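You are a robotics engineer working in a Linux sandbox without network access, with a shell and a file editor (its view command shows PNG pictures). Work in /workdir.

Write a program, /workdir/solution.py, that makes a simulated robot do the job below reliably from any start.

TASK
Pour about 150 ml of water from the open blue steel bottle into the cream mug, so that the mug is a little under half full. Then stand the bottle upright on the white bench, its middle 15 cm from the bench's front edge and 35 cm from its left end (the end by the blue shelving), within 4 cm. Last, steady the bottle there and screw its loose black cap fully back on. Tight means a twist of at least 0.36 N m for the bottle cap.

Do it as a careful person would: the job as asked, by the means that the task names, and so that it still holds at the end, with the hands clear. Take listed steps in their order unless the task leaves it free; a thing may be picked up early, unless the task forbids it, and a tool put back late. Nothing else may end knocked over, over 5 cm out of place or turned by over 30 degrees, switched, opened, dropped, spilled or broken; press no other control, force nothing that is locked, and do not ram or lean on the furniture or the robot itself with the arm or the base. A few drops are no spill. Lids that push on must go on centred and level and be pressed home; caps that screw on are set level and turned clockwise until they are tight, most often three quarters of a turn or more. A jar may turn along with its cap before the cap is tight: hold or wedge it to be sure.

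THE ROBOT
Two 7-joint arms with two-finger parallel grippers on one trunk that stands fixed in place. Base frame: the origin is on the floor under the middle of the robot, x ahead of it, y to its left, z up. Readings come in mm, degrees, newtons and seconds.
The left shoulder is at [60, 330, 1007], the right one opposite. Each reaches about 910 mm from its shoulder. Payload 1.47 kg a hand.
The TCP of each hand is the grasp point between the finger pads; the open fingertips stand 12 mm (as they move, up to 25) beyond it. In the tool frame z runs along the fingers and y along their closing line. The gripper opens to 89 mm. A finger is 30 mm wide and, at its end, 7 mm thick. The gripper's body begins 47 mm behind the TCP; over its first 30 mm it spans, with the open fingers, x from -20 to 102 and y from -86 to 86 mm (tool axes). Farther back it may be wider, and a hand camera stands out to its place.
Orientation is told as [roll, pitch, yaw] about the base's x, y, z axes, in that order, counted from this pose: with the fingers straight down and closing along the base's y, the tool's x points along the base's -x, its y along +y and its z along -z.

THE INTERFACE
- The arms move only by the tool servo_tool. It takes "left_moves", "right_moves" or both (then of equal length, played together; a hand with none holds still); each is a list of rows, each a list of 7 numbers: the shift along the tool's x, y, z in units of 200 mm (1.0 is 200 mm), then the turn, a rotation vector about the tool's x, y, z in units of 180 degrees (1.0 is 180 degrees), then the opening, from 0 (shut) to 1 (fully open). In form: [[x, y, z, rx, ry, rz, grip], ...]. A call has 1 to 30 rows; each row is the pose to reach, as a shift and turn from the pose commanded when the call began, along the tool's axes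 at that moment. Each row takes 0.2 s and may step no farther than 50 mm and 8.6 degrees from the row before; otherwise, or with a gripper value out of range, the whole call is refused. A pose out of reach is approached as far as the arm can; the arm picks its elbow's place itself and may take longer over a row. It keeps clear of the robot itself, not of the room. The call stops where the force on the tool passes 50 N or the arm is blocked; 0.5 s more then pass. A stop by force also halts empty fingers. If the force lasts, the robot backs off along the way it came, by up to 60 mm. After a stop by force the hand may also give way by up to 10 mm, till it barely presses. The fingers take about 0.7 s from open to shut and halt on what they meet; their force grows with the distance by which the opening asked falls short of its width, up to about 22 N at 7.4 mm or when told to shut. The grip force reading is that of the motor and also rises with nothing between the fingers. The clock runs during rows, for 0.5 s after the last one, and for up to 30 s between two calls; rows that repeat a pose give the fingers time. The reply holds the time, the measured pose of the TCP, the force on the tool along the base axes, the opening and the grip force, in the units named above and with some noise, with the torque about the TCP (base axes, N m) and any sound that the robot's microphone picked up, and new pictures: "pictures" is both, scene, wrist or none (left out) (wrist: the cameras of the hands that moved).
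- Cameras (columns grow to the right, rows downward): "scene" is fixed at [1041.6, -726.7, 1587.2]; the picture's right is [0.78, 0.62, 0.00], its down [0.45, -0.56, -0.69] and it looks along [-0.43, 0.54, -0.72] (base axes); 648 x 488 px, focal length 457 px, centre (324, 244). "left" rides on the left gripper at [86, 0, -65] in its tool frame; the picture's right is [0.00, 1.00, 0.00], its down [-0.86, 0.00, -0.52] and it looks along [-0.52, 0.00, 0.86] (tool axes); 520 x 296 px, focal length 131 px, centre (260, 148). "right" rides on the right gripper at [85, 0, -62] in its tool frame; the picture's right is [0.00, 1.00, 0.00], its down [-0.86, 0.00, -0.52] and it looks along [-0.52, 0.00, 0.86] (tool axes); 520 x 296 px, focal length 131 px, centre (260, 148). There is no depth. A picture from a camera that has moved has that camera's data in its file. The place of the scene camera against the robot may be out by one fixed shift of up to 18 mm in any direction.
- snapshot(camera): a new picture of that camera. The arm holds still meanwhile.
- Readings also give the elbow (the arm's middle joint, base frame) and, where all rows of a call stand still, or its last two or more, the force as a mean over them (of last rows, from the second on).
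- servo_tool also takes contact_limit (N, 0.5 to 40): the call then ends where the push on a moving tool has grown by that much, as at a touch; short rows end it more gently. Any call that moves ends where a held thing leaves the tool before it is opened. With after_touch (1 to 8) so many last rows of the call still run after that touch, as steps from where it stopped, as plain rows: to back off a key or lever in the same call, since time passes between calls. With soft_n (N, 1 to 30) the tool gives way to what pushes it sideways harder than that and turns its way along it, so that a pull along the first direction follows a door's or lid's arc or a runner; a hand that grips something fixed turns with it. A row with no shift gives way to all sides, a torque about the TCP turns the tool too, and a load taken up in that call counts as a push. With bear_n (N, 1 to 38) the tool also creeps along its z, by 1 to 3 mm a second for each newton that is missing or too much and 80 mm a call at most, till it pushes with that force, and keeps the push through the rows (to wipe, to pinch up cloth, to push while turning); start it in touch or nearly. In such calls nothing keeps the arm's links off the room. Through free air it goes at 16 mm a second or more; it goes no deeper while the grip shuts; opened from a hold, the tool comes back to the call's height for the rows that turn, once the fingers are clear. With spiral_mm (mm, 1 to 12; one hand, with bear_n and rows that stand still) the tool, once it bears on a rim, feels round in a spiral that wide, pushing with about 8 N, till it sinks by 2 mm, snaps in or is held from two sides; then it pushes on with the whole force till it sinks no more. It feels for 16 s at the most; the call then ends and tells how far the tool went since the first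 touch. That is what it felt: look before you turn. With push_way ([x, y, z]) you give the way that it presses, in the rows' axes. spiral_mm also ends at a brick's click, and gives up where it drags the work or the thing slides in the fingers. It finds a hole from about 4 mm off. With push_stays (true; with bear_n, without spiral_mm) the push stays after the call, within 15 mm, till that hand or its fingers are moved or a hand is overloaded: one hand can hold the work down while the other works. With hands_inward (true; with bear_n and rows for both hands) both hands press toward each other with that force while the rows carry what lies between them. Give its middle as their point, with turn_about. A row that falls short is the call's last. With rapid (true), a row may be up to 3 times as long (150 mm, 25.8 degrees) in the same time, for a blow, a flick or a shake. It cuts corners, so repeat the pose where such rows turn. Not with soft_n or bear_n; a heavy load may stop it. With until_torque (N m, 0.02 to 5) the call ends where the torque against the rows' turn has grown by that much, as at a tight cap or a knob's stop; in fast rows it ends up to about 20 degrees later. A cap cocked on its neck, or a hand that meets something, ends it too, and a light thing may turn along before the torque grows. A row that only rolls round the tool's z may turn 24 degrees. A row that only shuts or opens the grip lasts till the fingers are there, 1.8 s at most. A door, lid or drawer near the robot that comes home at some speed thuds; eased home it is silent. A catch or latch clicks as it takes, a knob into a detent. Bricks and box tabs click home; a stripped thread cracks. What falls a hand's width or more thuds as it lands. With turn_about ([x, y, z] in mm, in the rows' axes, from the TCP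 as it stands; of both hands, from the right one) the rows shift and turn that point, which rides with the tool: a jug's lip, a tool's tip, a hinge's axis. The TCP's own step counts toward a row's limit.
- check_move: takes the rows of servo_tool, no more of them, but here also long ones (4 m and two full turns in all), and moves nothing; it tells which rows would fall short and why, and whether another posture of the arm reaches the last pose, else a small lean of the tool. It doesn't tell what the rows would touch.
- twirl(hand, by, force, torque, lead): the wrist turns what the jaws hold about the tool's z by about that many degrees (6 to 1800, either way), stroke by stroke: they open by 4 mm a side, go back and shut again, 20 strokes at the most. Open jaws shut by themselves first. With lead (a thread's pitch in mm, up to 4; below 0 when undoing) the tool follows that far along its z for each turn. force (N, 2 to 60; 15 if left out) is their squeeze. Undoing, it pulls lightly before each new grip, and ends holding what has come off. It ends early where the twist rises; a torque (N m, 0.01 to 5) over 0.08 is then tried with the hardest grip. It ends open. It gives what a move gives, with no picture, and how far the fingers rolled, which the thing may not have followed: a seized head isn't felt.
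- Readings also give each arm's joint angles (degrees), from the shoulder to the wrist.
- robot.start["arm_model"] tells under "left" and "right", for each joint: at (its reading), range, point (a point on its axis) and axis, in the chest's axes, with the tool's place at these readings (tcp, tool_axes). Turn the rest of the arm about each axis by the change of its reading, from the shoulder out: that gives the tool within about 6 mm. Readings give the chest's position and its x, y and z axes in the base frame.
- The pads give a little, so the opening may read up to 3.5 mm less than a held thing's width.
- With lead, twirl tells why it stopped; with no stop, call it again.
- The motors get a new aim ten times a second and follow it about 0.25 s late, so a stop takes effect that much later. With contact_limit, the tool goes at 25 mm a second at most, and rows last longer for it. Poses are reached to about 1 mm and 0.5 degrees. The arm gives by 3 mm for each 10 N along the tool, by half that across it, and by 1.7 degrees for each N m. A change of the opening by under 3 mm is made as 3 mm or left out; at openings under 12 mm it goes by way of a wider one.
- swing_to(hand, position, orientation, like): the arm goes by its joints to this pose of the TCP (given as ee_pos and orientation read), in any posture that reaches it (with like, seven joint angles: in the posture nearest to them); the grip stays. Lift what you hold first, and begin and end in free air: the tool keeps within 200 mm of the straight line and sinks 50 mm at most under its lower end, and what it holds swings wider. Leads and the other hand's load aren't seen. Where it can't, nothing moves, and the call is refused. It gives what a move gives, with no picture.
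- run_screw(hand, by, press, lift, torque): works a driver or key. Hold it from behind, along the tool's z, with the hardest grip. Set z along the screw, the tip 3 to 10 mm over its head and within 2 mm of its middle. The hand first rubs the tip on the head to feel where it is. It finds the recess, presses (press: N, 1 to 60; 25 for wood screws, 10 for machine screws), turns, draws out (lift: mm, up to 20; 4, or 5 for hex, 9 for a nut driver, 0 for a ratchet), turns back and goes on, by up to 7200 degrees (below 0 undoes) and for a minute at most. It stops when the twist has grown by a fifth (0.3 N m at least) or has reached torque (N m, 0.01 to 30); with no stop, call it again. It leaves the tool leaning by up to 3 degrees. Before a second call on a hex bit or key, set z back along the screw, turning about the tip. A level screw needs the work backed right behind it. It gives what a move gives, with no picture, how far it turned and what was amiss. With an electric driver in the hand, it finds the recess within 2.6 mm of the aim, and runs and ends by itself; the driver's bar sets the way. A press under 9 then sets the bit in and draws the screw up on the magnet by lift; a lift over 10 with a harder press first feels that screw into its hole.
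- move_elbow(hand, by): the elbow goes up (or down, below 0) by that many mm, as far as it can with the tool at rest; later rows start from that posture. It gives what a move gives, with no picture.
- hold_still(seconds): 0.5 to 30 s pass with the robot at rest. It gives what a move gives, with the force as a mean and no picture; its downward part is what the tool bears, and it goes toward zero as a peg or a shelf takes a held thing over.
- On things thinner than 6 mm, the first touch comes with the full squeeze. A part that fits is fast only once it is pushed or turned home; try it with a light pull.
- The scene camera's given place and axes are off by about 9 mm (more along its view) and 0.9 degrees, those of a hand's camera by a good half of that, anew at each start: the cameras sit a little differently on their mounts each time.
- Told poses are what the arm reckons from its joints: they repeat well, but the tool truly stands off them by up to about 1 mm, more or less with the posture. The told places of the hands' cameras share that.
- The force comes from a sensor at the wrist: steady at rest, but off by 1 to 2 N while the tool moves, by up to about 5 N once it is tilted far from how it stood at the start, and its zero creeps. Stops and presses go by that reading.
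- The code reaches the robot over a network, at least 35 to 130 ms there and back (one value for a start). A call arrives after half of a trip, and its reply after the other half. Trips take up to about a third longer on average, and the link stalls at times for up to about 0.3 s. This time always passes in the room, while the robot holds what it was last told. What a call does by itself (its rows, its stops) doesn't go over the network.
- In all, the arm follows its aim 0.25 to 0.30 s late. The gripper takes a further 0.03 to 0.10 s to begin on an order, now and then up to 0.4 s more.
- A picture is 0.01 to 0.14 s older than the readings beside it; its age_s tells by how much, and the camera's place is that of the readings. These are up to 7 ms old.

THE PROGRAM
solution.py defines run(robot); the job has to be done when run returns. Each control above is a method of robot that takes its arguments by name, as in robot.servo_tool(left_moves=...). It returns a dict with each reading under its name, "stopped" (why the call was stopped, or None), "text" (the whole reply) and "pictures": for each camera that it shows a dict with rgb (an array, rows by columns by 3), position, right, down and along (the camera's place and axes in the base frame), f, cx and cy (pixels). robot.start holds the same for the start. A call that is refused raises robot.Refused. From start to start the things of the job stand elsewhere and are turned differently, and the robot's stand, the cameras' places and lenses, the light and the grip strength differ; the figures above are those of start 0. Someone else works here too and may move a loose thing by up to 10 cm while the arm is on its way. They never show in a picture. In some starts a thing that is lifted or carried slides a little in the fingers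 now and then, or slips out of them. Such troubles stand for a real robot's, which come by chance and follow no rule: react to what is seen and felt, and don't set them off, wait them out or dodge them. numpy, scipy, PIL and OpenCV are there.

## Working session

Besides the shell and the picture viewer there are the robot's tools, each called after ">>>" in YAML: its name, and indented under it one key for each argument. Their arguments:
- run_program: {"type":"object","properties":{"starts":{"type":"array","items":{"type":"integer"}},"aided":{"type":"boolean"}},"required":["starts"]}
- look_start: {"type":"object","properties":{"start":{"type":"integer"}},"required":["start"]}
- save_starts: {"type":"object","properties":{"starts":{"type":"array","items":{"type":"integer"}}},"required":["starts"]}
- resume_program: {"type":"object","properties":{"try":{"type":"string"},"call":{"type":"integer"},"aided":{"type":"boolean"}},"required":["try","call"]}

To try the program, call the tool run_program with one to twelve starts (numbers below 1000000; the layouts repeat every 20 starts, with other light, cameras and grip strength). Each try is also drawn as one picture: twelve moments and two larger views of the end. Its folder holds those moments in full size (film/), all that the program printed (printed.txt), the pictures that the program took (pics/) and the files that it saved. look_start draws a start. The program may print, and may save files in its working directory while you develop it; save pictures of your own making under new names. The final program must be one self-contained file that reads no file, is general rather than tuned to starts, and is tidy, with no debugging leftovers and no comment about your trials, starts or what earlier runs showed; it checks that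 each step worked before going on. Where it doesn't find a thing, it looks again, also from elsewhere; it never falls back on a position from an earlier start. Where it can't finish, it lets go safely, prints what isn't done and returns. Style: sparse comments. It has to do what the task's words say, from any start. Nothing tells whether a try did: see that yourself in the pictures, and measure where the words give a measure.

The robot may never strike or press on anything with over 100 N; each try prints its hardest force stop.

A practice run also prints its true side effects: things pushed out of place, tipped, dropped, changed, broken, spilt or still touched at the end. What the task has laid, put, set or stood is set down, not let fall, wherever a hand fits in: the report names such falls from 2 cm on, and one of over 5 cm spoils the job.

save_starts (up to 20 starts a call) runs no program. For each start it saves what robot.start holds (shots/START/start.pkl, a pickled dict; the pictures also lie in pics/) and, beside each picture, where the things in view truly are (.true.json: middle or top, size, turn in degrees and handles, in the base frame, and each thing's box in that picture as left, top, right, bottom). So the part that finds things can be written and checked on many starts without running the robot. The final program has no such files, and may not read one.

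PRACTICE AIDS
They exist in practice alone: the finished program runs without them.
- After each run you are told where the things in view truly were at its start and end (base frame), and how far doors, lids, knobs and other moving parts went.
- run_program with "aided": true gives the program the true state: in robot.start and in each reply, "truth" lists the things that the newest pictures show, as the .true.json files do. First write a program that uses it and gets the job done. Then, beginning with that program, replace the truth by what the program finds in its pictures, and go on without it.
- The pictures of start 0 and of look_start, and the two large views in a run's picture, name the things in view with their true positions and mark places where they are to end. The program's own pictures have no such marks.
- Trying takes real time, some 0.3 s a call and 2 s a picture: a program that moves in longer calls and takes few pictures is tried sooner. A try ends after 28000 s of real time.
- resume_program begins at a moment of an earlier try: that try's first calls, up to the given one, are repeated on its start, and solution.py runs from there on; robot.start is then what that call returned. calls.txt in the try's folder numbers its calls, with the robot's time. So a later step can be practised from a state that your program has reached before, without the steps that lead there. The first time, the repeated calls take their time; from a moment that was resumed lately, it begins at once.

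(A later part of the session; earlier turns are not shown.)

```bash
cd /workdir/src; cat f_job.py
```

```text
# ---------------------------------------------------------------- the ways of the job

POUR_HOLD, STEADY_HOLD = Hold((-118, 0, 0)), Hold((-92, 0, 0))
STAND_OFF = 85.0
CAP_GRIP_Z, CAP_OPENING = 26.5, 0.75            # the TCP over the cap's lower edge; the fingers round the cap
OPEN_HAND, CAP_FINGERS = hand_balls(FULL_GAP), hand_balls(CAP_OPENING * FULL_GAP)
CAP_HAND = np.vstack([CAP_FINGERS, np.c_[ring(CAP_R - 8, 17, 6), np.full(6, 9.0)]])


def at_cap(place, R):
    """The TCP that has the pads on a cap's sides and the fingertips just off the bench."""
    return place + (CAP_GRIP_Z - 20 + 15 * np.abs(R[..., 2, :1])) * UP - 20 * R[..., 2]


class Ways:
    """Plans for one arm, among the things as they stand. With alone, the other arm is taken to be out of the way."""

    def __init__(self, sight, arm, other, alone=False):
        self.arm, self.other, self.bench, self.places = arm, other, sight.bench, sight.places
        self.balls = other.balls()[:1] if alone else other.balls()

    def room(self, *without):
        posts = [post for name, p in self.places.items() if name not in without for post in posts_of(name, p)]
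        return Room(self.bench, posts, self.balls)

    def home(self):
        routes = self.arm.routes().branch(yaw=range(0, 360, 45))
        return routes.enter(self.arm.home, tool_axes(routes["yaw"]), self.room(), OPEN_HAND)

    def tour(self, out):
        """Poses for pictures from several sides and heights, out along a heading from the shoulder."""
        centre = at_height(self.arm.shoulder + 470 * heading(out), HOVER_Z)
        stops = [((-20, 0, 60), 110, 100), ((30, 60, 0), 140, 125), ((30, -50, 50), 180, 135),
                 ((-10, -60, -10), 215, 105), ((20, 50, 20), 250, 115)]
        routes, room, poses = self.arm.routes(), self.room(), []
        for shift, yaw, dip in stops:
            pose = centre + turn(UP, out) @ shift, tool_axes(out + yaw, dip)
            with contextlib.suppress(NoWay):
                if poses:
                    routes = routes.best().move("stop", *pose, room, OPEN_HAND, 4)
                else:
                    routes = routes.enter(*pose, room, OPEN_HAND)
                poses.append(pose)
        return routes, poses

    def to_bottle(self, hold, backs=(STAND_OFF,), tops=(HOVER_Z,)):
        """Down from one of the heights, at one of the distances from the bottle, and in along the fingers."""
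        bottle, room = self.places["bottle"], self.room()
        grasps = bearing(bottle - self.arm.shoulder) + np.arange(-120, 121, 15)
        routes = self.arm.routes().branch(grasp=grasps, back=backs, top=tops)
        routes.cost += (routes["back"] - STAND_OFF) / 1000
        p, R = hold.upright(bottle, routes["grasp"])
        routes = routes.enter(at_height(p - routes["back"][:, None] * R[..., 2], routes["top"]), R, room, OPEN_HAND)
        p, R = routes.pose("entry")
        routes = routes.move("before", at_height(p, BENCH_Z - hold.foot[0]), R, room, OPEN_HAND, 5)
        return routes.move("grasp", *hold.upright(bottle, routes["grasp"]), self.room("bottle"), OPEN_HAND, 5).best(60)

    def off_bottle(self, routes):
        room, (p, R, _, _) = self.room("bottle"), routes.kin.forward(routes.q)
        routes = routes.move("away", p - STAND_OFF * R[..., 2], R, room, OPEN_HAND, 2)
        p, R = routes.pose("away")
        return routes.move("up", at_height(p, HOVER_Z), R, room, OPEN_HAND, 4)

    def carry(self, routes, name, place, yaw, hold, steps):
        """The bottle up to one of two heights and across at that height, if possible low and over the bench."""
        room = self.room("bottle")
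        routes.notes.update({name + " to": np.broadcast_to(place, (len(routes.q), 3)), name + " yaw": yaw})
        routes = routes.branch(height=(CARRY_LOW, CARRY_HIGH))
        inside = np.min(self.bench.coords(routes[name + " to"]), axis=0)
        routes.cost += 0.4 * (routes["height"] > CARRY_LOW) + 0.5 * ramp(inside, 45, 10)
        p, R, _, _ = routes.kin.forward(routes.q)
        foot = at_height(p + R @ hold.foot, BENCH_Z + routes["height"])
        routes = routes.move(name + " lift", *hold.upright(foot, bearing(R[..., 2])), room, hold.balls, 1)
        foot = at_height(routes[name + " to"], BENCH_Z + routes["height"])
        return routes.move(name, *hold.upright(foot, routes[name + " yaw"]), room, hold.balls, steps)

    def to_mug(self, routes, hold):
        room, mug = self.room("bottle"), self.places["mug"]
        routes = routes.branch(side=(-1, 1), swivel=np.arange(-90, 91, 22.5))
        routes.notes["yaw"] = bearing(routes.kin.forward(routes.q)[1][..., 2]) + routes["swivel"]
        _, places, axes = (np.array(both) for both in zip(hold.pouring(-1), hold.pouring(1)))

        def pose(routes, roll):
            side, about = (routes["side"] > 0).astype(int), turn(UP, routes["yaw"])
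            return mug + apply(about, places[side, roll]), about @ axes[side, roll]

        p, R = pose(routes, 0)
        routes = self.carry(routes, "beside", p + R @ hold.foot, routes["yaw"], hold, 7).best(400)
        routes = routes.move("ready", *pose(routes, 0), room, hold.balls, 1)
        routes.notes["upright"] = routes.q
        routes = routes.follow([pose(routes, roll) for roll in range(10, 101, 10)], room, hold.balls).best(40)
        routes.q = routes["upright"]
        return routes

    def to_stand(self, routes, hold, place):
        routes = routes.branch(stand=bearing(place - self.arm.shoulder) + np.arange(-90, 91, 15))
        routes = self.carry(routes, "over", place, routes["stand"], hold, 9).best(80)
        routes = routes.move("down", *hold.upright(place, routes["stand"]), self.room("bottle"), OPEN_HAND, 1)
        return self.off_bottle(routes)

    def to_cap(self, places, dips=(90,)):
        """Down to the cap at the first place in reach, with the fingers as upright as may be, and up again."""
        room, shoulder = self.room("cap"), self.arm.shoulder
        routes = self.arm.routes().branch(yaw=np.arange(-180, 180, 20), dip=dips, which=range(len(places)))
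        routes.cost += routes["which"] + np.abs(routes["dip"] - 90) / 15
        R = tool_axes(routes["yaw"], routes["dip"])
        p = at_cap(np.array(places)[routes["which"].astype(int)], R)
        routes.mark("cap", p, R)
        if not self.arm.holds:
            routes = routes.enter(at_height(p + 0.25 * (shoulder - p), HOVER_Z), R, room, CAP_HAND)
        routes = routes.branch(short=(0, 0.06, 0.12))
        routes.cost += 2 * routes["short"]
        p, R = routes.pose("cap")
        routes = routes.move("above", at_height(p + routes["short"][:, None] * (shoulder - p), CLEAR_Z), R,
                             room, CAP_HAND, 14 if self.arm.holds else 3)
        routes.notes["aloft"] = routes.q
        for name, height in (("over", 105), ("near", 15)):
            p, R = routes.pose("cap")
            routes = routes.move(name, p + height * UP, R, room, CAP_FINGERS, 3)
        routes.q = routes["aloft"]
        return routes.best(40)

    def to_offer(self):
        """The held cap to between the arms, with the fingers pointing at the other arm."""
        routes = self.arm.routes().branch(roll=range(0, 360, 30), swivel=(-20, 0, 20), dip=(0, 25))
        routes.cost += np.abs(routes["swivel"]) / 100 + routes["dip"] / 50
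        middle = at_height(self.bench.point(80, self.bench.coords(np.zeros(3))[1]), HOVER_Z)
        across = bearing(self.other.shoulder - self.arm.shoulder)
        R = tool_axes(across + routes["swivel"], routes["dip"]) @ turn(UP, routes["roll"])
        routes = routes.move("offer", middle, R, self.room(), CAP_HAND, 8)
        p, R = routes.pose("offer")
        return routes.move("back", p - 90 * R[..., 2], R, self.room(), CAP_HAND, 2)

    def to_offered(self, middle, R):
        """In along the fingers to the middle of the cap in the other hand."""
        room, routes = self.room(), self.arm.routes().branch(roll=(-90, 90))
        routes = routes.enter(middle - 110 * R[:, 2], R @ turn(UP, routes["roll"]), room, CAP_HAND)
        p = middle - (CAP_GRIP_Z - CAP_H / 2) * R[:, 2]
        return routes.move("meeting", p, routes.pose("entry")[1], room, CAP_FINGERS, 3)

    def to_neck(self, routes):
        neck = self.places["bottle"] + BOTTLE_H * UP
        routes = routes.branch(swivel=np.arange(-120, 121, 20))
        routes.notes["yaw"] = bearing(-routes.kin.forward(routes.q)[1][..., 0]) + routes["swivel"]
        R = tool_axes(routes["yaw"])
        routes = routes.move("look", neck - R @ (50, 0, CAP_GRIP_Z + 20), R, self.room("cap"), CAP_HAND, 8)
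        routes.notes["waiting"], R = routes.q, tool_axes(routes["yaw"])
        routes = routes.move("neck", neck + (CAP_GRIP_Z - 10) * UP, R, self.room("cap", "bottle"), CAP_HAND, 2)
        routes.cost += 0.3 * shortfall(175 - np.abs(routes.q[:, 6]), 110, 0)
        return routes

    def to_steady(self, *postures):
        """To a low grip on the bottle, under the other arm in these postures, and off again once that has gone."""
        crowded = copy.copy(self)
        crowded.balls = np.vstack([self.other.balls(q) for q in postures])
        tops = (HOVER_Z, BENCH_Z + 210, BENCH_Z + 120)
        return self.off_bottle(crowded.to_bottle(STEADY_HOLD, (STAND_OFF, 170, 240), tops))


# ---------------------------------------------------------------- pouring

class Pour:
    """Tips the held bottle over the mug and weighs out the water."""

    def __init__(self, arm, plan, weight, before):
        self.arm, self.side, self.about = arm, plan["side"], turn(UP, plan["yaw"])
        self.water = Water(weight, self.time, before)
        self.tilts = self.places = self.axes = None

    @property
    def time(self):
        return self.arm.link.last["time"] - 0.25

    @property
    def tilt(self):
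        return math.degrees(math.acos(min(self.arm.R[2, 0], 1.0)))

    def aim(self, hold, mug):
        self.tilts, places, axes = hold.pouring(self.side)
        self.places, self.axes = mug + places @ self.about.T, self.about @ axes

    def pose(self, tilt):
        at = np.interp(tilt, self.tilts, np.arange(len(self.tilts)))
        i = min(int(at), len(self.tilts) - 2)
        return (self.places[i] + (at - i) * (self.places[i + 1] - self.places[i]),
                self.axes[i] @ turn(UP, self.side * (at - i)))

    def tip_to(self, tilt, pace=4.0):
        start = self.tilt
        steps = np.linspace(start, tilt, math.ceil(abs(tilt - start) / pace + 1e-6) + 1)[1:]
        try:
            self.arm.follow([self.pose(step) for step in steps])
        finally:
            self.water.run(self.time - 0.2 * len(steps), start)
            self.water.run(self.time, start, self.tilt)
            self.water.moved()
            note("POUR move", self.time, start, self.tilt, len(steps))

    def weigh(self):
        load = self.arm.weigh()
        self.water.run(self.time, self.tilt)
        self.water.weighed(load, self.tilt)
        note("POUR weigh", self.time, self.tilt, load, self.water.poured)

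    def weigh_at(self, tilts):
        for tilt in tilts:
            self.tip_to(tilt, 3.0)
            self.weigh()

    def stream(self, wanted):
        """Keep up a thin stream till what is missing will run out while the bottle tips back."""
        water, settled = self.water, True
        for _ in range(60):
            flow, missing = water.mean(water.flow(self.tilt)), wanted - water.poured
            if missing < max(1.4 * flow, 5) or self.tilt > 112:
                return
            step = water.tilt_for(np.clip(missing / 2.5, 8, 14), 1) - self.tilt
            tip = flow < 2 or (settled and step > 0.9)
            if tip:
                self.tip_to(self.tilt + np.clip(step, 0.9, 3.5))
            settled = not tip
            self.weigh()

    def look(self, locate, tilt):
        """Aim afresh; returns the volume seen in the mug."""
        self.tip_to(tilt)
        hold, mug, view = locate()
        self.aim(hold, mug)
        return water_in_mug(view, mug)

    def measure_out(self, locate):
        """Most of the water, a look at its level, and the rest. Weighings before and after are at the same tilt."""
        water, seen = self.water, [self.look(locate, 40)]
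        for wanted in (POUR_ML - 25, POUR_ML, POUR_ML, POUR_ML):
            if water.poured < wanted - 7:
                rest = max(water.tilt_for(0, 3) - 4, 60)
                self.weigh_at(rest + np.array([-20, -10]))
                seen.append(self.look(locate, min(rest - 5, 66)))
                water.gauged(seen)
                self.weigh_at(rest + np.array([0, -1, 0, -1]))
                self.stream(wanted)
                self.tip_to(rest - 1)
                self.weigh_at(rest + np.array([0, -1, 0, -1]))
                seen = [self.look(locate, tilt) for tilt in (56, 44)]
                note("   gauged", water.poured, np.array(seen, float), rest)
                water.gauged(seen)


# ---------------------------------------------------------------- the job

class Job:
    def __init__(self, robot):
        self.link = Link(robot)
        self.arms = [Arm(self.link, hand) for hand in HANDS]
        self.sight = Sight(self.link, self.arms)
        self.hold = self.weight = self.cap_foot = self.cap_dip = None
        self.poured, self.filled, self.capped, self.oriented = 0.0, False, False, False

    @property
    def places(self):
        return self.sight.places

    @property
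    def spot(self):
        return self.sight.bench.point(*SPOT)

    @property
    def standing(self):
        return "bottle" in self.places and apart(self.places["bottle"], self.spot) < 30

    def crowds_cap(self, place):
        return "cap" in self.places and apart(self.places["cap"], place) < CAP_ROOM

    def other(self, arm):
        return self.arms[arm is self.arms[0]]

    def holding(self, name):
        return next((arm for arm in self.arms if arm.holds == name), None)

    def ways(self, arm, alone=False):
        return Ways(self.sight, arm, self.other(arm), alone)

    def choose_arm(self, plan_of):
        """The arm with the cheaper plan, and that plan once the other arm is parked."""
        costs = {}
        for arm in self.arms:
            with contextlib.suppress(NoWay):
                costs[arm] = plan_of(self.ways(arm, alone=True)).cost
        note("   costs", [(arm.hand, round(float(cost), 2)) for arm, cost in costs.items()])
        if not costs:
            raise NoWay("neither arm has a safe way")
        arm = min(costs, key=costs.get)
        self.park(self.other(arm))
        return arm, plan_of(self.ways(arm))

    def free_place(self, name, near):
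        """The nearest place on the bench's front strip where a thing stands clear; the cap also keeps off the spot."""
        strip = np.meshgrid(np.arange(60, SPOT[0] + 1, 5), np.arange(80, 1100, 5))
        feet = self.sight.bench.point(*strip).reshape(-1, 3)
        others = [p for other, p in self.places.items() if other != name]
        for p in others + [self.spot] * (name == "cap"):
< truncated lines 304-360 >
... if BENCH_Z - hold.foot[0] + above < plan["top"]]
        loads = []
        for above, back in steps + [(0, back) for back in (STAND_OFF, 55, 28, 0) if back < plan["back"]]:
            self.sight.follow("bottle", self.sight.look(arm.hand), 20 if back > 30 else 6)
            p, R = hold.upright(self.places["bottle"], plan["grasp"])
            arm.ease(p + above * UP - back * R[:, 2], R)
            if not above:
                loads.append(arm.weigh())
        arm.grip(0.0)
        if not arm.feels(BOTTLE_R):
            raise Setback("the fingers missed the bottle")
        return np.mean(loads)

    def take_bottle(self):
        self.empty_hands()
        place = self.free_place("bottle", self.spot)

        def plan_of(ways):
            routes = ways.to_bottle(POUR_HOLD)
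            return ways.to_stand(routes if self.filled else ways.to_mug(routes, POUR_HOLD), POUR_HOLD, place).choice()

        arm, plan = self.choose_arm(plan_of)
        note("take", arm.hand, plan.cost, plan["grasp"], plan["posture"])
        tare = self.grip_bottle(arm, plan, POUR_HOLD)
        arm.holds, self.hold = "bottle", POUR_HOLD
        del self.places["bottle"]
        loads = []
        for step in (12, 8, 8):
            arm.move(arm.p + step * UP, mm=10)
            loads.append(arm.weigh())
        self.weight = np.mean(loads) - tare
        note("weight", self.weight, loads, tare)
        self.check_hold(arm)
        if np.ptp(loads) > 0.8 or self.weight < 0.7 * Water.EMPTY_N:
            raise Setback("the bottle slid in the fingers")
        return arm

    def check_hold(self, arm):
        """See how the bottle sits in the fingers; returns the view past it."""
        view = self.sight.look(arm.hand)
        fit = held_bottle(view)
        note("   held", fit.grip_foot, fit.lean, round(100 * fit.support), fit.found, arm.gap)
        if fit.found:
            self.hold = Hold(fit.grip_foot)
        if not (fit.found and arm.feels(BOTTLE_R)):
            raise Setback("the bottle is not where the fingers took it")
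        if np.linalg.norm(self.hold.foot - POUR_HOLD.foot) > 15 or fit.lean > 7:
            raise Setback("the bottle slid in the fingers")
        return view.behind(SHAPES["bottle"].balls(fit.foot, fit.frame))

    def carry_bottle(self, arm, plan, name, careful=True):
        """Along a planned carry, with a look at the hold and at the other things after each stretch."""
        arm.move(*plan.pose(name + " lift"), mm=20, deg=4)
        rows = arm.line(*plan.pose(name), 20, 4)
        count = math.ceil(len(rows) / 12) if careful else 1
        for i in range(count):
            arm.move(*rows[(i + 1) * len(rows) // count - 1], mm=20, deg=4)
            if careful:
                self.check_hold(arm)
                self.sight.watch()

    def fill_mug(self, arm):
        ways = self.ways(arm)
        place = self.free_place("bottle", self.spot)
        plan = ways.to_stand(ways.to_mug(arm.routes(), self.hold), self.hold, place).choice()
        note("to mug", plan.cost, plan["side"], plan["yaw"], plan.pose("beside")[0])
        self.carry_bottle(arm, plan, "beside")
        pour = Pour(arm, plan, self.weight, self.poured)
        pour.aim(self.hold, self.places["mug"])
        arm.move(*pour.pose(0), mm=20, deg=4)

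        def locate():
            view = self.check_hold(arm)
            self.sight.follow("mug", view, 14)
            return self.hold, self.places["mug"], view

        try:
            pour.measure_out(locate)
            self.filled = True
        finally:
            with contextlib.suppress(Setback):
                pour.tip_to(0)
            self.weight -= (pour.water.poured - self.poured) * Water.N_PER_ML
            self.poured = pour.water.poured
            self.filled |= self.poured > POUR_ML - 15
            note("poured", self.poured, "fill", pour.water.mean(pour.water.fill), "rate", pour.water.mean(pour.water.rate), self.link.last["time"])
        if pour.tilt > 5:
            raise Setback("the bottle did not come back upright")
        self.check_hold(arm)

    def stand_bottle(self, arm, place, careful=True):
        plan = self.ways(arm).to_stand(arm.routes(), self.hold, place).choice()
        note("to stand", plan.cost, plan["stand"], plan.pose("over")[0])
        self.carry_bottle(arm, plan, "over", careful)
        arm.ease(*self.hold.upright(place + 20 * UP, plan["stand"]))
        self.set_bottle_down(arm)

    def set_bottle_down(self, arm):
        """Straight down till the bench bears it; one that has slipped down already stays where it is."""
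        start, foot = arm.p, arm.p + arm.R @ self.hold.foot
        if arm.feels(BOTTLE_R) and not arm.touch(start - max(foot[2] - BENCH_Z + 15, 15) * UP, 3):
            arm.move(start)
            raise Setback("the bottle did not meet the bench")
        note("down", arm.p + arm.R @ self.hold.foot, arm.link.last["time"])
        self.places["bottle"] = at_height(foot, BENCH_Z)
        self.let_go(arm)
        view = self.sight.look(arm.hand)
        arm.rise()
        self.sight.follow("bottle", view, 25)

    def put_bottle_down(self, arm):
        """At the nearest free place, or right where it is if it can't be carried."""
        foot = arm.p + arm.R @ self.hold.foot
        if arm.feels(BOTTLE_R) and foot[2] > BENCH_Z + 10:
            with contextlib.suppress(Setback):
                self.stand_bottle(arm, self.free_place("bottle", foot), careful=False)
        if arm.holds:
            self.set_bottle_down(arm)

    def settle_bottle(self):
        """Pour, if that is still to do, and stand the bottle as near to its spot as leaves room round the cap."""
        if self.filled and "bottle" in self.places and not self.crowds_cap(self.places["bottle"]):
            if self.standing or self.crowds_cap(self.spot):
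                return
        arm = self.holding("bottle") or self.take_bottle()
        if not self.filled:
            self.fill_mug(arm)
        self.stand_bottle(arm, self.free_place("bottle", self.spot))

    # ---- the cap

    def take_cap(self, arm, plan):
        """Down in steps, looking at each. A cap that lies upside down is turned over and put down again."""
        note("cap", arm.hand, plan.cost, plan["posture"], plan["dip"])
        arm.grip(CAP_OPENING)
        self.go(arm, plan)
        self.sight.watch()
        arm.move(*plan.pose("above"))
        R, self.cap_dip = plan.pose("cap")[1], plan["dip"]
        for above, within in ((105, 20), (40, 12), (0, 5)):
            view = self.sight.look(arm.hand)
            self.sight.follow("cap", view, within)
            arm.ease(at_cap(self.places["cap"], R) + above * UP, R)
        self.grip_cap(arm)
        place = self.places.pop("cap")
        arm.move(arm.p + 30 * UP, mm=15)
        if self.cap_dip == 90:
            self.cap_foot = held_cap(self.sight.look(arm.hand), CAP_GRIP_Z * UP, (1.5, 0.3, 0.3))
        for name in ("over", "above"):
            self.check_cap(arm)
            arm.move(*plan.pose(name))
        if self.cap_dip == 90 and upside_down(view, place):
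            self.put_cap_down(self.hand_over(arm))
            raise Moved("the cap lay upside down")

    def grip_cap(self, arm):
        arm.grip(0.0)
        arm.holds = "cap"
        self.check_cap(arm)

    def check_cap(self, arm):
        if not arm.feels(CAP_R):
            arm.holds = None
            raise Setback("the cap is not in the fingers")

    def hand_over(self, arm):
        """The other hand takes the cap from its far side, fingers crosswise; returns that hand."""
        taker, offer = self.other(arm), self.ways(arm).to_offer().choice()
        arm.move(*offer.pose("offer"))
        middle = arm.p + arm.R @ (self.cap_foot - CAP_H / 2 * UP)
        plan = self.ways(taker).to_offered(middle, arm.R @ FINGERS_DOWN).choice()
        note("meeting", offer.cost, offer["roll"], offer["swivel"], offer["dip"], plan.cost, plan["roll"], self.cap_foot)
        taker.grip(CAP_OPENING)
        self.go(taker, plan)
        taker.ease(*plan.pose("meeting"))
        self.grip_cap(taker)
        arm.holds = None
        arm.grip(CAP_OPENING)
        arm.move(*offer.pose("back"), mm=15)
        return taker

    def put_cap_down(self, arm):
        self.park(self.other(arm))
        places = [self.free_place("cap", self.spot + share * (arm.shoulder - self.spot)) for share in (0.1, 0.4, 0.7)]
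        plan = self.ways(arm).to_cap(places, [self.cap_dip]).choice()
        for name in ("above", "over"):
            arm.move(*plan.pose(name))
        arm.ease(plan.pose("cap")[0] + 20 * UP)
        self.check_cap(arm)
        arm.touch(arm.p - 30 * UP, 3)
        self.places["cap"] = places[int(plan["which"])]
        self.let_go(arm)
        for name in ("over", "above"):
            arm.move(*plan.pose(name))
        arm.rise()

    def shift_cap(self):
        arm, plan = self.choose_arm(lambda ways: ways.to_cap([self.places["cap"]], (90, 120, 65)).choice())
        self.take_cap(arm, plan)
        self.put_cap_down(arm)

    def fetch_cap(self):
        """To beside the neck; if the hand that is to screw it on can't get at it, it is shifted first."""
        def plan_of(ways):
            plan = ways.to_neck(ways.to_cap([self.places["cap"]])).choice()
            plan.cost += self.ways(ways.other, alone=True).to_steady(plan["waiting"], plan.q[0]).choice().cost
            return plan

        if "cap" not in self.places:
            raise Setback("the cap was not found")
        try:
            arm, plan = self.choose_arm(plan_of)
        except NoWay:
            self.shift_cap()
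            arm, plan = self.choose_arm(plan_of)
        self.take_cap(arm, plan)
        arm.move(*plan.pose("look"), mm=20, deg=5)
        self.check_cap(arm)
        return arm, plan

    def seat_cap(self, arm, plan, spiral):
        """Set the cap level on the neck, feeling for it if it lands on the rim; tells whether it went on."""
        arm.move(*plan.pose("look"))
        self.check_cap(arm)
        view, R = self.sight.look(arm.hand), arm.R
        self.cap_foot = held_cap(view, self.cap_foot, (0.3, 0.3, 3))
        cap = np.c_[arm.p + (self.cap_foot + ring(11, -9, 8)) @ R.T, np.full(8, 16.0)]
        rim = find_neck(view.behind(cap), self.places["bottle"]) - R @ self.cap_foot
        for height in (15, 4, 4):
            arm.ease(rim + height * UP, R)
        for rows, feel in ((12, {}), (3, {"spiral_mm": spiral})):
            arm.servo([(arm.p, arm.R)] * rows, bear_n=6, **feel)
            note("pressed", feel, (arm.p - rim) @ R, arm.reading("force"), arm.link.last["stopped"], arm.link.last["time"])
            if rim[2] - arm.p[2] > 6.5:
                return True
        arm.move(arm.p + 20 * UP, mm=10)
        return False

    def tighten_cap(self, arm):
        """Tight means the torque is reached after the cap has run down its thread."""
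        rolled = 0.0
        for _ in range(3):
            reply = self.link.call("twirl", hand=arm.hand, by=720, force=20, torque=TWIST, lead=4)
            rolled += abs(reply["fingers rolled"])
            note("twirl", arm.p[2], reply["stopped"], reply["fingers rolled"], arm.gap, reply.get("sound"), arm.link.last["time"])
            if reply["stopped"]:
                break
        arm.holds, arm.opening = None, arm.gap / FULL_GAP
        return "torque" in (reply["stopped"] or "") and rolled > 150

    def unscrew_cap(self, arm):
        self.link.call("twirl", hand=arm.hand, by=-540, force=20, lead=-4)
        self.grip_cap(arm)

    def lift_cap(self, arm):
        """Up from the neck; a cap that the thread holds is left there."""
        if arm.touch(arm.p + 20 * UP, 12):
            self.let_go(arm)
        arm.rise()

    def screw_cap(self):
        arm, plan = self.fetch_cap()
        steady = self.other(arm)
        way_in = self.ways(steady, alone=True).to_steady(arm.reading("joint angles"), plan.q[0]).choice()
        note("steady", way_in.cost, way_in["grasp"], way_in["back"], way_in["top"], way_in["posture"], plan["yaw"], arm.reading("joint angles") - plan["waiting"])
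        self.grip_bottle(steady, way_in, STEADY_HOLD)
        if not self.standing:
            raise Moved("the bottle has moved")
        if not any(self.seat_cap(arm, plan, spiral) for spiral in (5, 6, 8)):
            raise Setback("the cap does not go onto the neck")
        self.capped = self.tighten_cap(arm)
        if not self.capped:
            self.unscrew_cap(arm)
            raise Setback("the cap did not run down its thread")
        arm.move(arm.p + 30 * UP, mm=12)
        arm.rise()
        self.park(arm)
        self.let_go(steady)
        view = self.sight.look(steady.hand)
        self.withdraw(steady)
        self.sight.follow("bottle", view, 25)

    # ---- the whole

    def empty_hands(self):
        """Set down what is held, and bring both hands up clear of the bench."""
        for arm in sorted(self.arms, key=lambda arm: -arm.p[2]):
            if arm.holds == "bottle":
                self.put_bottle_down(arm)
            elif not arm.feels(CAP_R):
                arm.holds = None
            elif arm.holds == "cap" and arm.low:
                self.lift_cap(arm)
            self.withdraw(arm)
            if self.other(arm).low and not self.other(arm).holds:
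                self.park(arm)
        if self.holding("cap"):
            self.put_cap_down(self.holding("cap"))

    def work(self):
        """Do what is left of the job, from whatever state it is in."""
        if not (self.oriented and self.holding("bottle")):
            self.empty_hands()
        if not self.oriented:
            self.survey()
        self.settle_bottle()
        if not self.standing and self.crowds_cap(self.spot):
            self.shift_cap()
            self.settle_bottle()
        if self.standing and not self.capped:
            self.screw_cap()
        if not self.standing:
            raise Moved("the bottle is off its spot")

    def undone(self):
        steps = {f"pouring {POUR_ML:.0f} ml ({self.poured:.0f} ml are in the mug)": self.poured > POUR_ML - 25,
                 "standing the bottle on its spot": self.standing, "screwing the cap on": self.capped}
        return [step for step, done in steps.items() if not done]


def run(robot):
    job, setbacks = Job(robot), []
    while len(setbacks) < 16 and all(setbacks.count(words) < 6 for words in setbacks):
        try:
            job.work()
            break
        except (Setback, ValueError) as setback:
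            print(f"Setback: {setback}.")
            setbacks.append(str(setback))
            note("SETBACK", setback, job.link.last["time"])
            job.oriented &= isinstance(setback, Moved)
    for _ in range(2):
        with contextlib.suppress(Setback, ValueError):
            job.empty_hands()
    undone = job.undone()
    print("Not done: " + "; ".join(undone) + "." if undone else f"Done: about {job.poured:.0f} ml poured.")
    note("END", job)
```

```bash
cd /workdir/src; sed -n 300,365p f_job.py; cat c_arm.py; cat z_dev.py
```

```text
        strip = np.meshgrid(np.arange(60, SPOT[0] + 1, 5), np.arange(80, 1100, 5))
        feet = self.sight.bench.point(*strip).reshape(-1, 3)
        others = [p for other, p in self.places.items() if other != name]
        for p in others + [self.spot] * (name == "cap"):
            feet = feet[np.linalg.norm(feet - p, axis=1) > CAP_ROOM + (14 if name == "cap" else 6)]
        return feet[np.linalg.norm(feet - near, axis=1).argmin()]

    # ---- empty hands

    def go(self, arm, plan):
        arm.swing(plan["posture"])
        arm.move(*plan.pose("entry"))

    def park(self, arm):
        if apart(arm.p, arm.home) > 20:
            self.go(arm, self.ways(arm).home().choice())

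    def let_go(self, arm):
        """Open the fingers and draw them off the bottle, or back from the cap."""
        arm.holds = None
        arm.grip(1.0 if arm.level else CAP_OPENING)
        if arm.level and "bottle" in self.places:
            ahead = (self.places["bottle"] - arm.p) @ arm.R[:, 2]
            arm.move(arm.p - np.clip(STAND_OFF - ahead, 0, STAND_OFF) * arm.R[:, 2], mm=15)

    def withdraw(self, arm):
        if arm.low:
            self.let_go(arm)
            arm.rise()

    def survey(self):
        names, views = ["bottle", "mug"] + ["cap"] * (not self.capped), []
        for offset in (0, 30, -30):
            for arm in self.arms:
                self.park(self.other(arm))
                if arm.opening < 1:
                    arm.grip(1.0)
                views.append(self.sight.look(arm.hand))
                routes, poses = self.ways(arm).tour(arm.ahead + offset)
                note("tour", arm.hand, len(poses))
                if poses:
                    arm.swing(routes.choice()["posture"])
                for pose in poses:
                    arm.move(*pose, mm=38, deg=6.5)
                    views.append(self.sight.look(arm.hand))
            missing = self.sight.take_in(views, names)
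            if not missing:
                break
        if missing not in ([], ["cap"]):
            raise Setback(f"the {missing[0]} was not found")
        self.oriented = True
        self.sight.watch()

    # ---- the bottle

    def grip_bottle(self, arm, plan, hold):
        """Come up to the bottle in steps, looking at each, and shut the fingers. Returns the empty hand's load."""
        arm.grip(1.0)
        self.go(arm, plan)
        self.sight.watch()
        steps = [(above, plan["back"]) for above in (150, 75, 0) if BENCH_Z - hold.foot[0] + above < plan["top"]]
        loads = []
        for above, back in steps + [(0, back) for back in (STAND_OFF, 55, 28, 0) if back < plan["back"]]:
            self.sight.follow("bottle", self.sight.look(arm.hand), 20 if back > 30 else 6)
            p, R = hold.upright(self.places["bottle"], plan["grasp"])
            arm.ease(p + above * UP - back * R[:, 2], R)

# ---------------------------------------------------------------- the arms

class Link:
    """The robot, and its newest readings."""

    def __init__(self, robot):
        self.robot, self.last = robot, robot.start

    def call(self, name, **arguments):
        try:
            reply = getattr(self.robot, name)(**arguments)
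        except self.robot.Refused as refusal:
            raise Setback(f"{name} was refused: {refusal}") from None
        self.last = {**self.last, **reply}
        return reply


class Arm:
    def __init__(self, link, hand):
        self.link, self.hand, self.opening, self.holds = link, hand, 1.0, None
        start = link.robot.start
        self.kin = Kinematics(start["arm_model"][hand], np.array(start["chest position"], float))
        self.shoulder = self.kin.point[0]
        self.home = self.shoulder + (300, 120 * np.sign(self.shoulder[1]), 170)
        self.ahead = float(bearing(self.p - self.shoulder))

    def reading(self, name):
        return np.array(self.link.last[f"{self.hand}_{name}"], float)

    @property
    def p(self):
        return self.reading("ee_pos")

    @property
    def R(self):
        return from_rpy(self.reading("orientation"))

    @property
    def gap(self):
        return float(self.reading("finger_gap"))

    @property
    def low(self):
        return self.p[2] < HOVER_Z - 20

    @property
    def level(self):
        return abs(self.R[2, 2]) < 0.5

    def feels(self, radius):
        return abs(self.gap - 2 * radius + 1.5) < 4

    def routes(self):
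        return Routes(self.kin, self.reading("joint angles"))

    def balls(self, q=None):
        p, R, links = self.kin.links((self.reading("joint angles") if q is None else q)[None])
        return np.vstack([links[0], carried(hand_balls(self.gap), p[0], R[0])])

    def servo(self, poses, **options):
        p0, R0 = self.p, self.R
        rows = [[*(R0.T @ (p - p0) / 200).tolist(), *(logrot(R0.T @ R) / np.pi).tolist(), self.opening]
                for p, R in poses]
        return self.link.call("servo_tool", **{self.hand + "_moves": rows}, **options)

    def follow(self, poses, **options):
        for first in range(0, len(poses), 30):
            stopped = self.servo(poses[first:first + 30], **options)["stopped"]
            if stopped:
                raise Setback(f"the {self.hand} arm was stopped: {stopped}")
        p, R = poses[-1]
        if np.linalg.norm(self.p - p) > 8 or np.linalg.norm(logrot(R.T @ self.R)) > 0.07:
            self.kin.balked.append(self.balls()[2, :3])
            raise Setback(f"the {self.hand} arm fell short")

    def line(self, p, R, mm, deg):
        """Rows along a straight way that start and end gently."""
        p0, R0 = self.p, self.R
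        spin = logrot(R0.T @ R)
        count = math.ceil(1.3 * max(np.linalg.norm(p - p0) / mm, np.degrees(np.linalg.norm(spin)) / deg, 0.1))
        t = np.arange(1, count + 1) / count
        return [(p0 + s * (p - p0), R0 @ rotvec(s * spin)) for s in t - 0.3 * np.sin(2 * np.pi * t) / (2 * np.pi)]

    def move(self, p, R=None, mm=30.0, deg=6.0):
        self.follow(self.line(p, self.R if R is None else R, mm, deg))

    def ease(self, p, R=None):
        """A slow move close to things, which an unexpected touch ends."""
        self.follow(self.line(p, self.R if R is None else R, 8, 2), contact_limit=6)

    def touch(self, p, limit):
        """Go toward p till something is met; tells whether it was."""
        p0, R = self.p, self.R
        count = int(np.clip(np.linalg.norm(p - p0) / 2, 1, 30))
        poses = [(p0 + (p - p0) * (i + 1) / count, R) for i in range(count)]
        return bool(self.servo(poses, contact_limit=limit)["stopped"])

    def rise(self):
        """Up over all that stands on the bench; fingers that point down get that high only near the shoulder."""
        p, inward = self.p, 0.0
        if not self.level:
            self.servo(self.line(at_height(p, max(p[2], CLEAR_Z)), self.R, 30, 6))
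            inward = max(1 - 480 / apart(p, self.shoulder), 0)
        self.move(at_height(p + inward * (self.shoulder - p), HOVER_Z))

    def grip(self, opening):
        self.opening = opening
        self.servo([(self.p, self.R)] * 2)

    def swing(self, posture):
        """To a posture along the straight way in the joints, in short swings; a refused stage is left out."""
        start = self.reading("joint angles")
        count = math.ceil((np.abs(posture - start).max() - 4) / 40)
        for stage in range(1, count + 1):
            q = start + (posture - start) * stage / count
            p, R, _, _ = self.kin.forward(q[None])
            try:
                reply = self.link.call("swing_to", hand=self.hand, position=p[0].tolist(),
                                       orientation=to_rpy(R[0]), like=q.tolist())
            except Setback:
                if stage == count:
                    self.kin.balked.append(self.balls(q)[2, :3])
                    raise
                continue
            if reply["stopped"]:
                raise Setback(f"the {self.hand} arm was stopped: {reply['stopped']}")
            note("   swung", round(np.abs(self.reading("joint angles") - q).max()), round(np.linalg.norm(self.reading("elbow") - self.kin.links(q[None])[2][0, 1, :3])), stage, count, q.round().tolist(), self.reading("joint angles").round().tolist())

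    def weigh(self, seconds=0.5):
        """The downward load on the tool in N, with the sensor's offset."""
        return -self.link.call("hold_still", seconds=seconds)[self.hand + "_mean force"][2]



# ---------------------------------------------------------------- development only
import pickle, sys
LOG = {"truth": {}}


def note(*words):
    if words[0] == "END":
        return peek(words[1])
    with open("pour.txt" if str(words[0]).startswith("POUR") else "notes.txt", "a") as f:
        print(*[np.round(w, 2) if isinstance(w, (np.ndarray, float)) else w for w in words], file=f)


def traced(call):
    def wrapper(self, name, **arguments):
        reply = call(self, name, **arguments)
        for t in reply.get("truth", []):
            LOG["truth"][t["name"]] = t
        with open("trace.txt", "a") as f:
            print(name, {k: v for k, v in arguments.items() if "moves" not in k and k not in ("like", "position", "orientation")}, reply.get("time"),
                  *[(h[0], reply.get(h + "_ee_pos"), reply.get(h + "_force"), reply.get(h + "_finger_gap")) for h in HANDS],
                  reply.get("stopped") or "", [l for l in reply.get("text", "").split("\n") if "sound" in l or "heard" in l] or "", file=f)
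        if name == "snapshot":
            sight = sys._getframe(1).f_locals.get("self")
            entry = dict(tag=sys._getframe(2).f_code.co_name, pictures=reply["pictures"], truth=reply.get("truth", []), known=dict(LOG["truth"]),
                         mounts={k: c.mount.copy() for k, c in sight.cameras.items()}, places=dict(sight.places),
                         state={k: v for k, v in self.last.items() if k not in ("pictures", "truth", "text")})
            with open("log.pkl", "ab") as f:
                pickle.dump(entry, f)
        return reply
    return wrapper


Link.call = traced(Link.call)


def peek(job):
    if not PEEK or "mug" not in job.places:
        return
    mug = job.places["mug"]
    def plan_of(ways):
        routes = ways.arm.routes().branch(yaw=range(0, 360, 30))
        R = tool_axes(routes["yaw"], 90)
        p = mug + 225 * UP + 115 * R[..., 0] - R @ (86, 0, -65)
        routes.mark("peek", p, R)
        routes = routes.enter(at_height(p, HOVER_Z), R, ways.room(), OPEN_HAND)
        return routes.move("peek", *routes.pose("peek"), ways.room(), OPEN_HAND, 4).choice()
    with contextlib.suppress(Setback):
        arm, plan = job.choose_arm(plan_of)
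        job.go(arm, plan)
        arm.move(*plan.pose("peek"))
        job.sight.look(arm.hand)
        arm.move(*plan.pose("entry"))


PEEK = True
```

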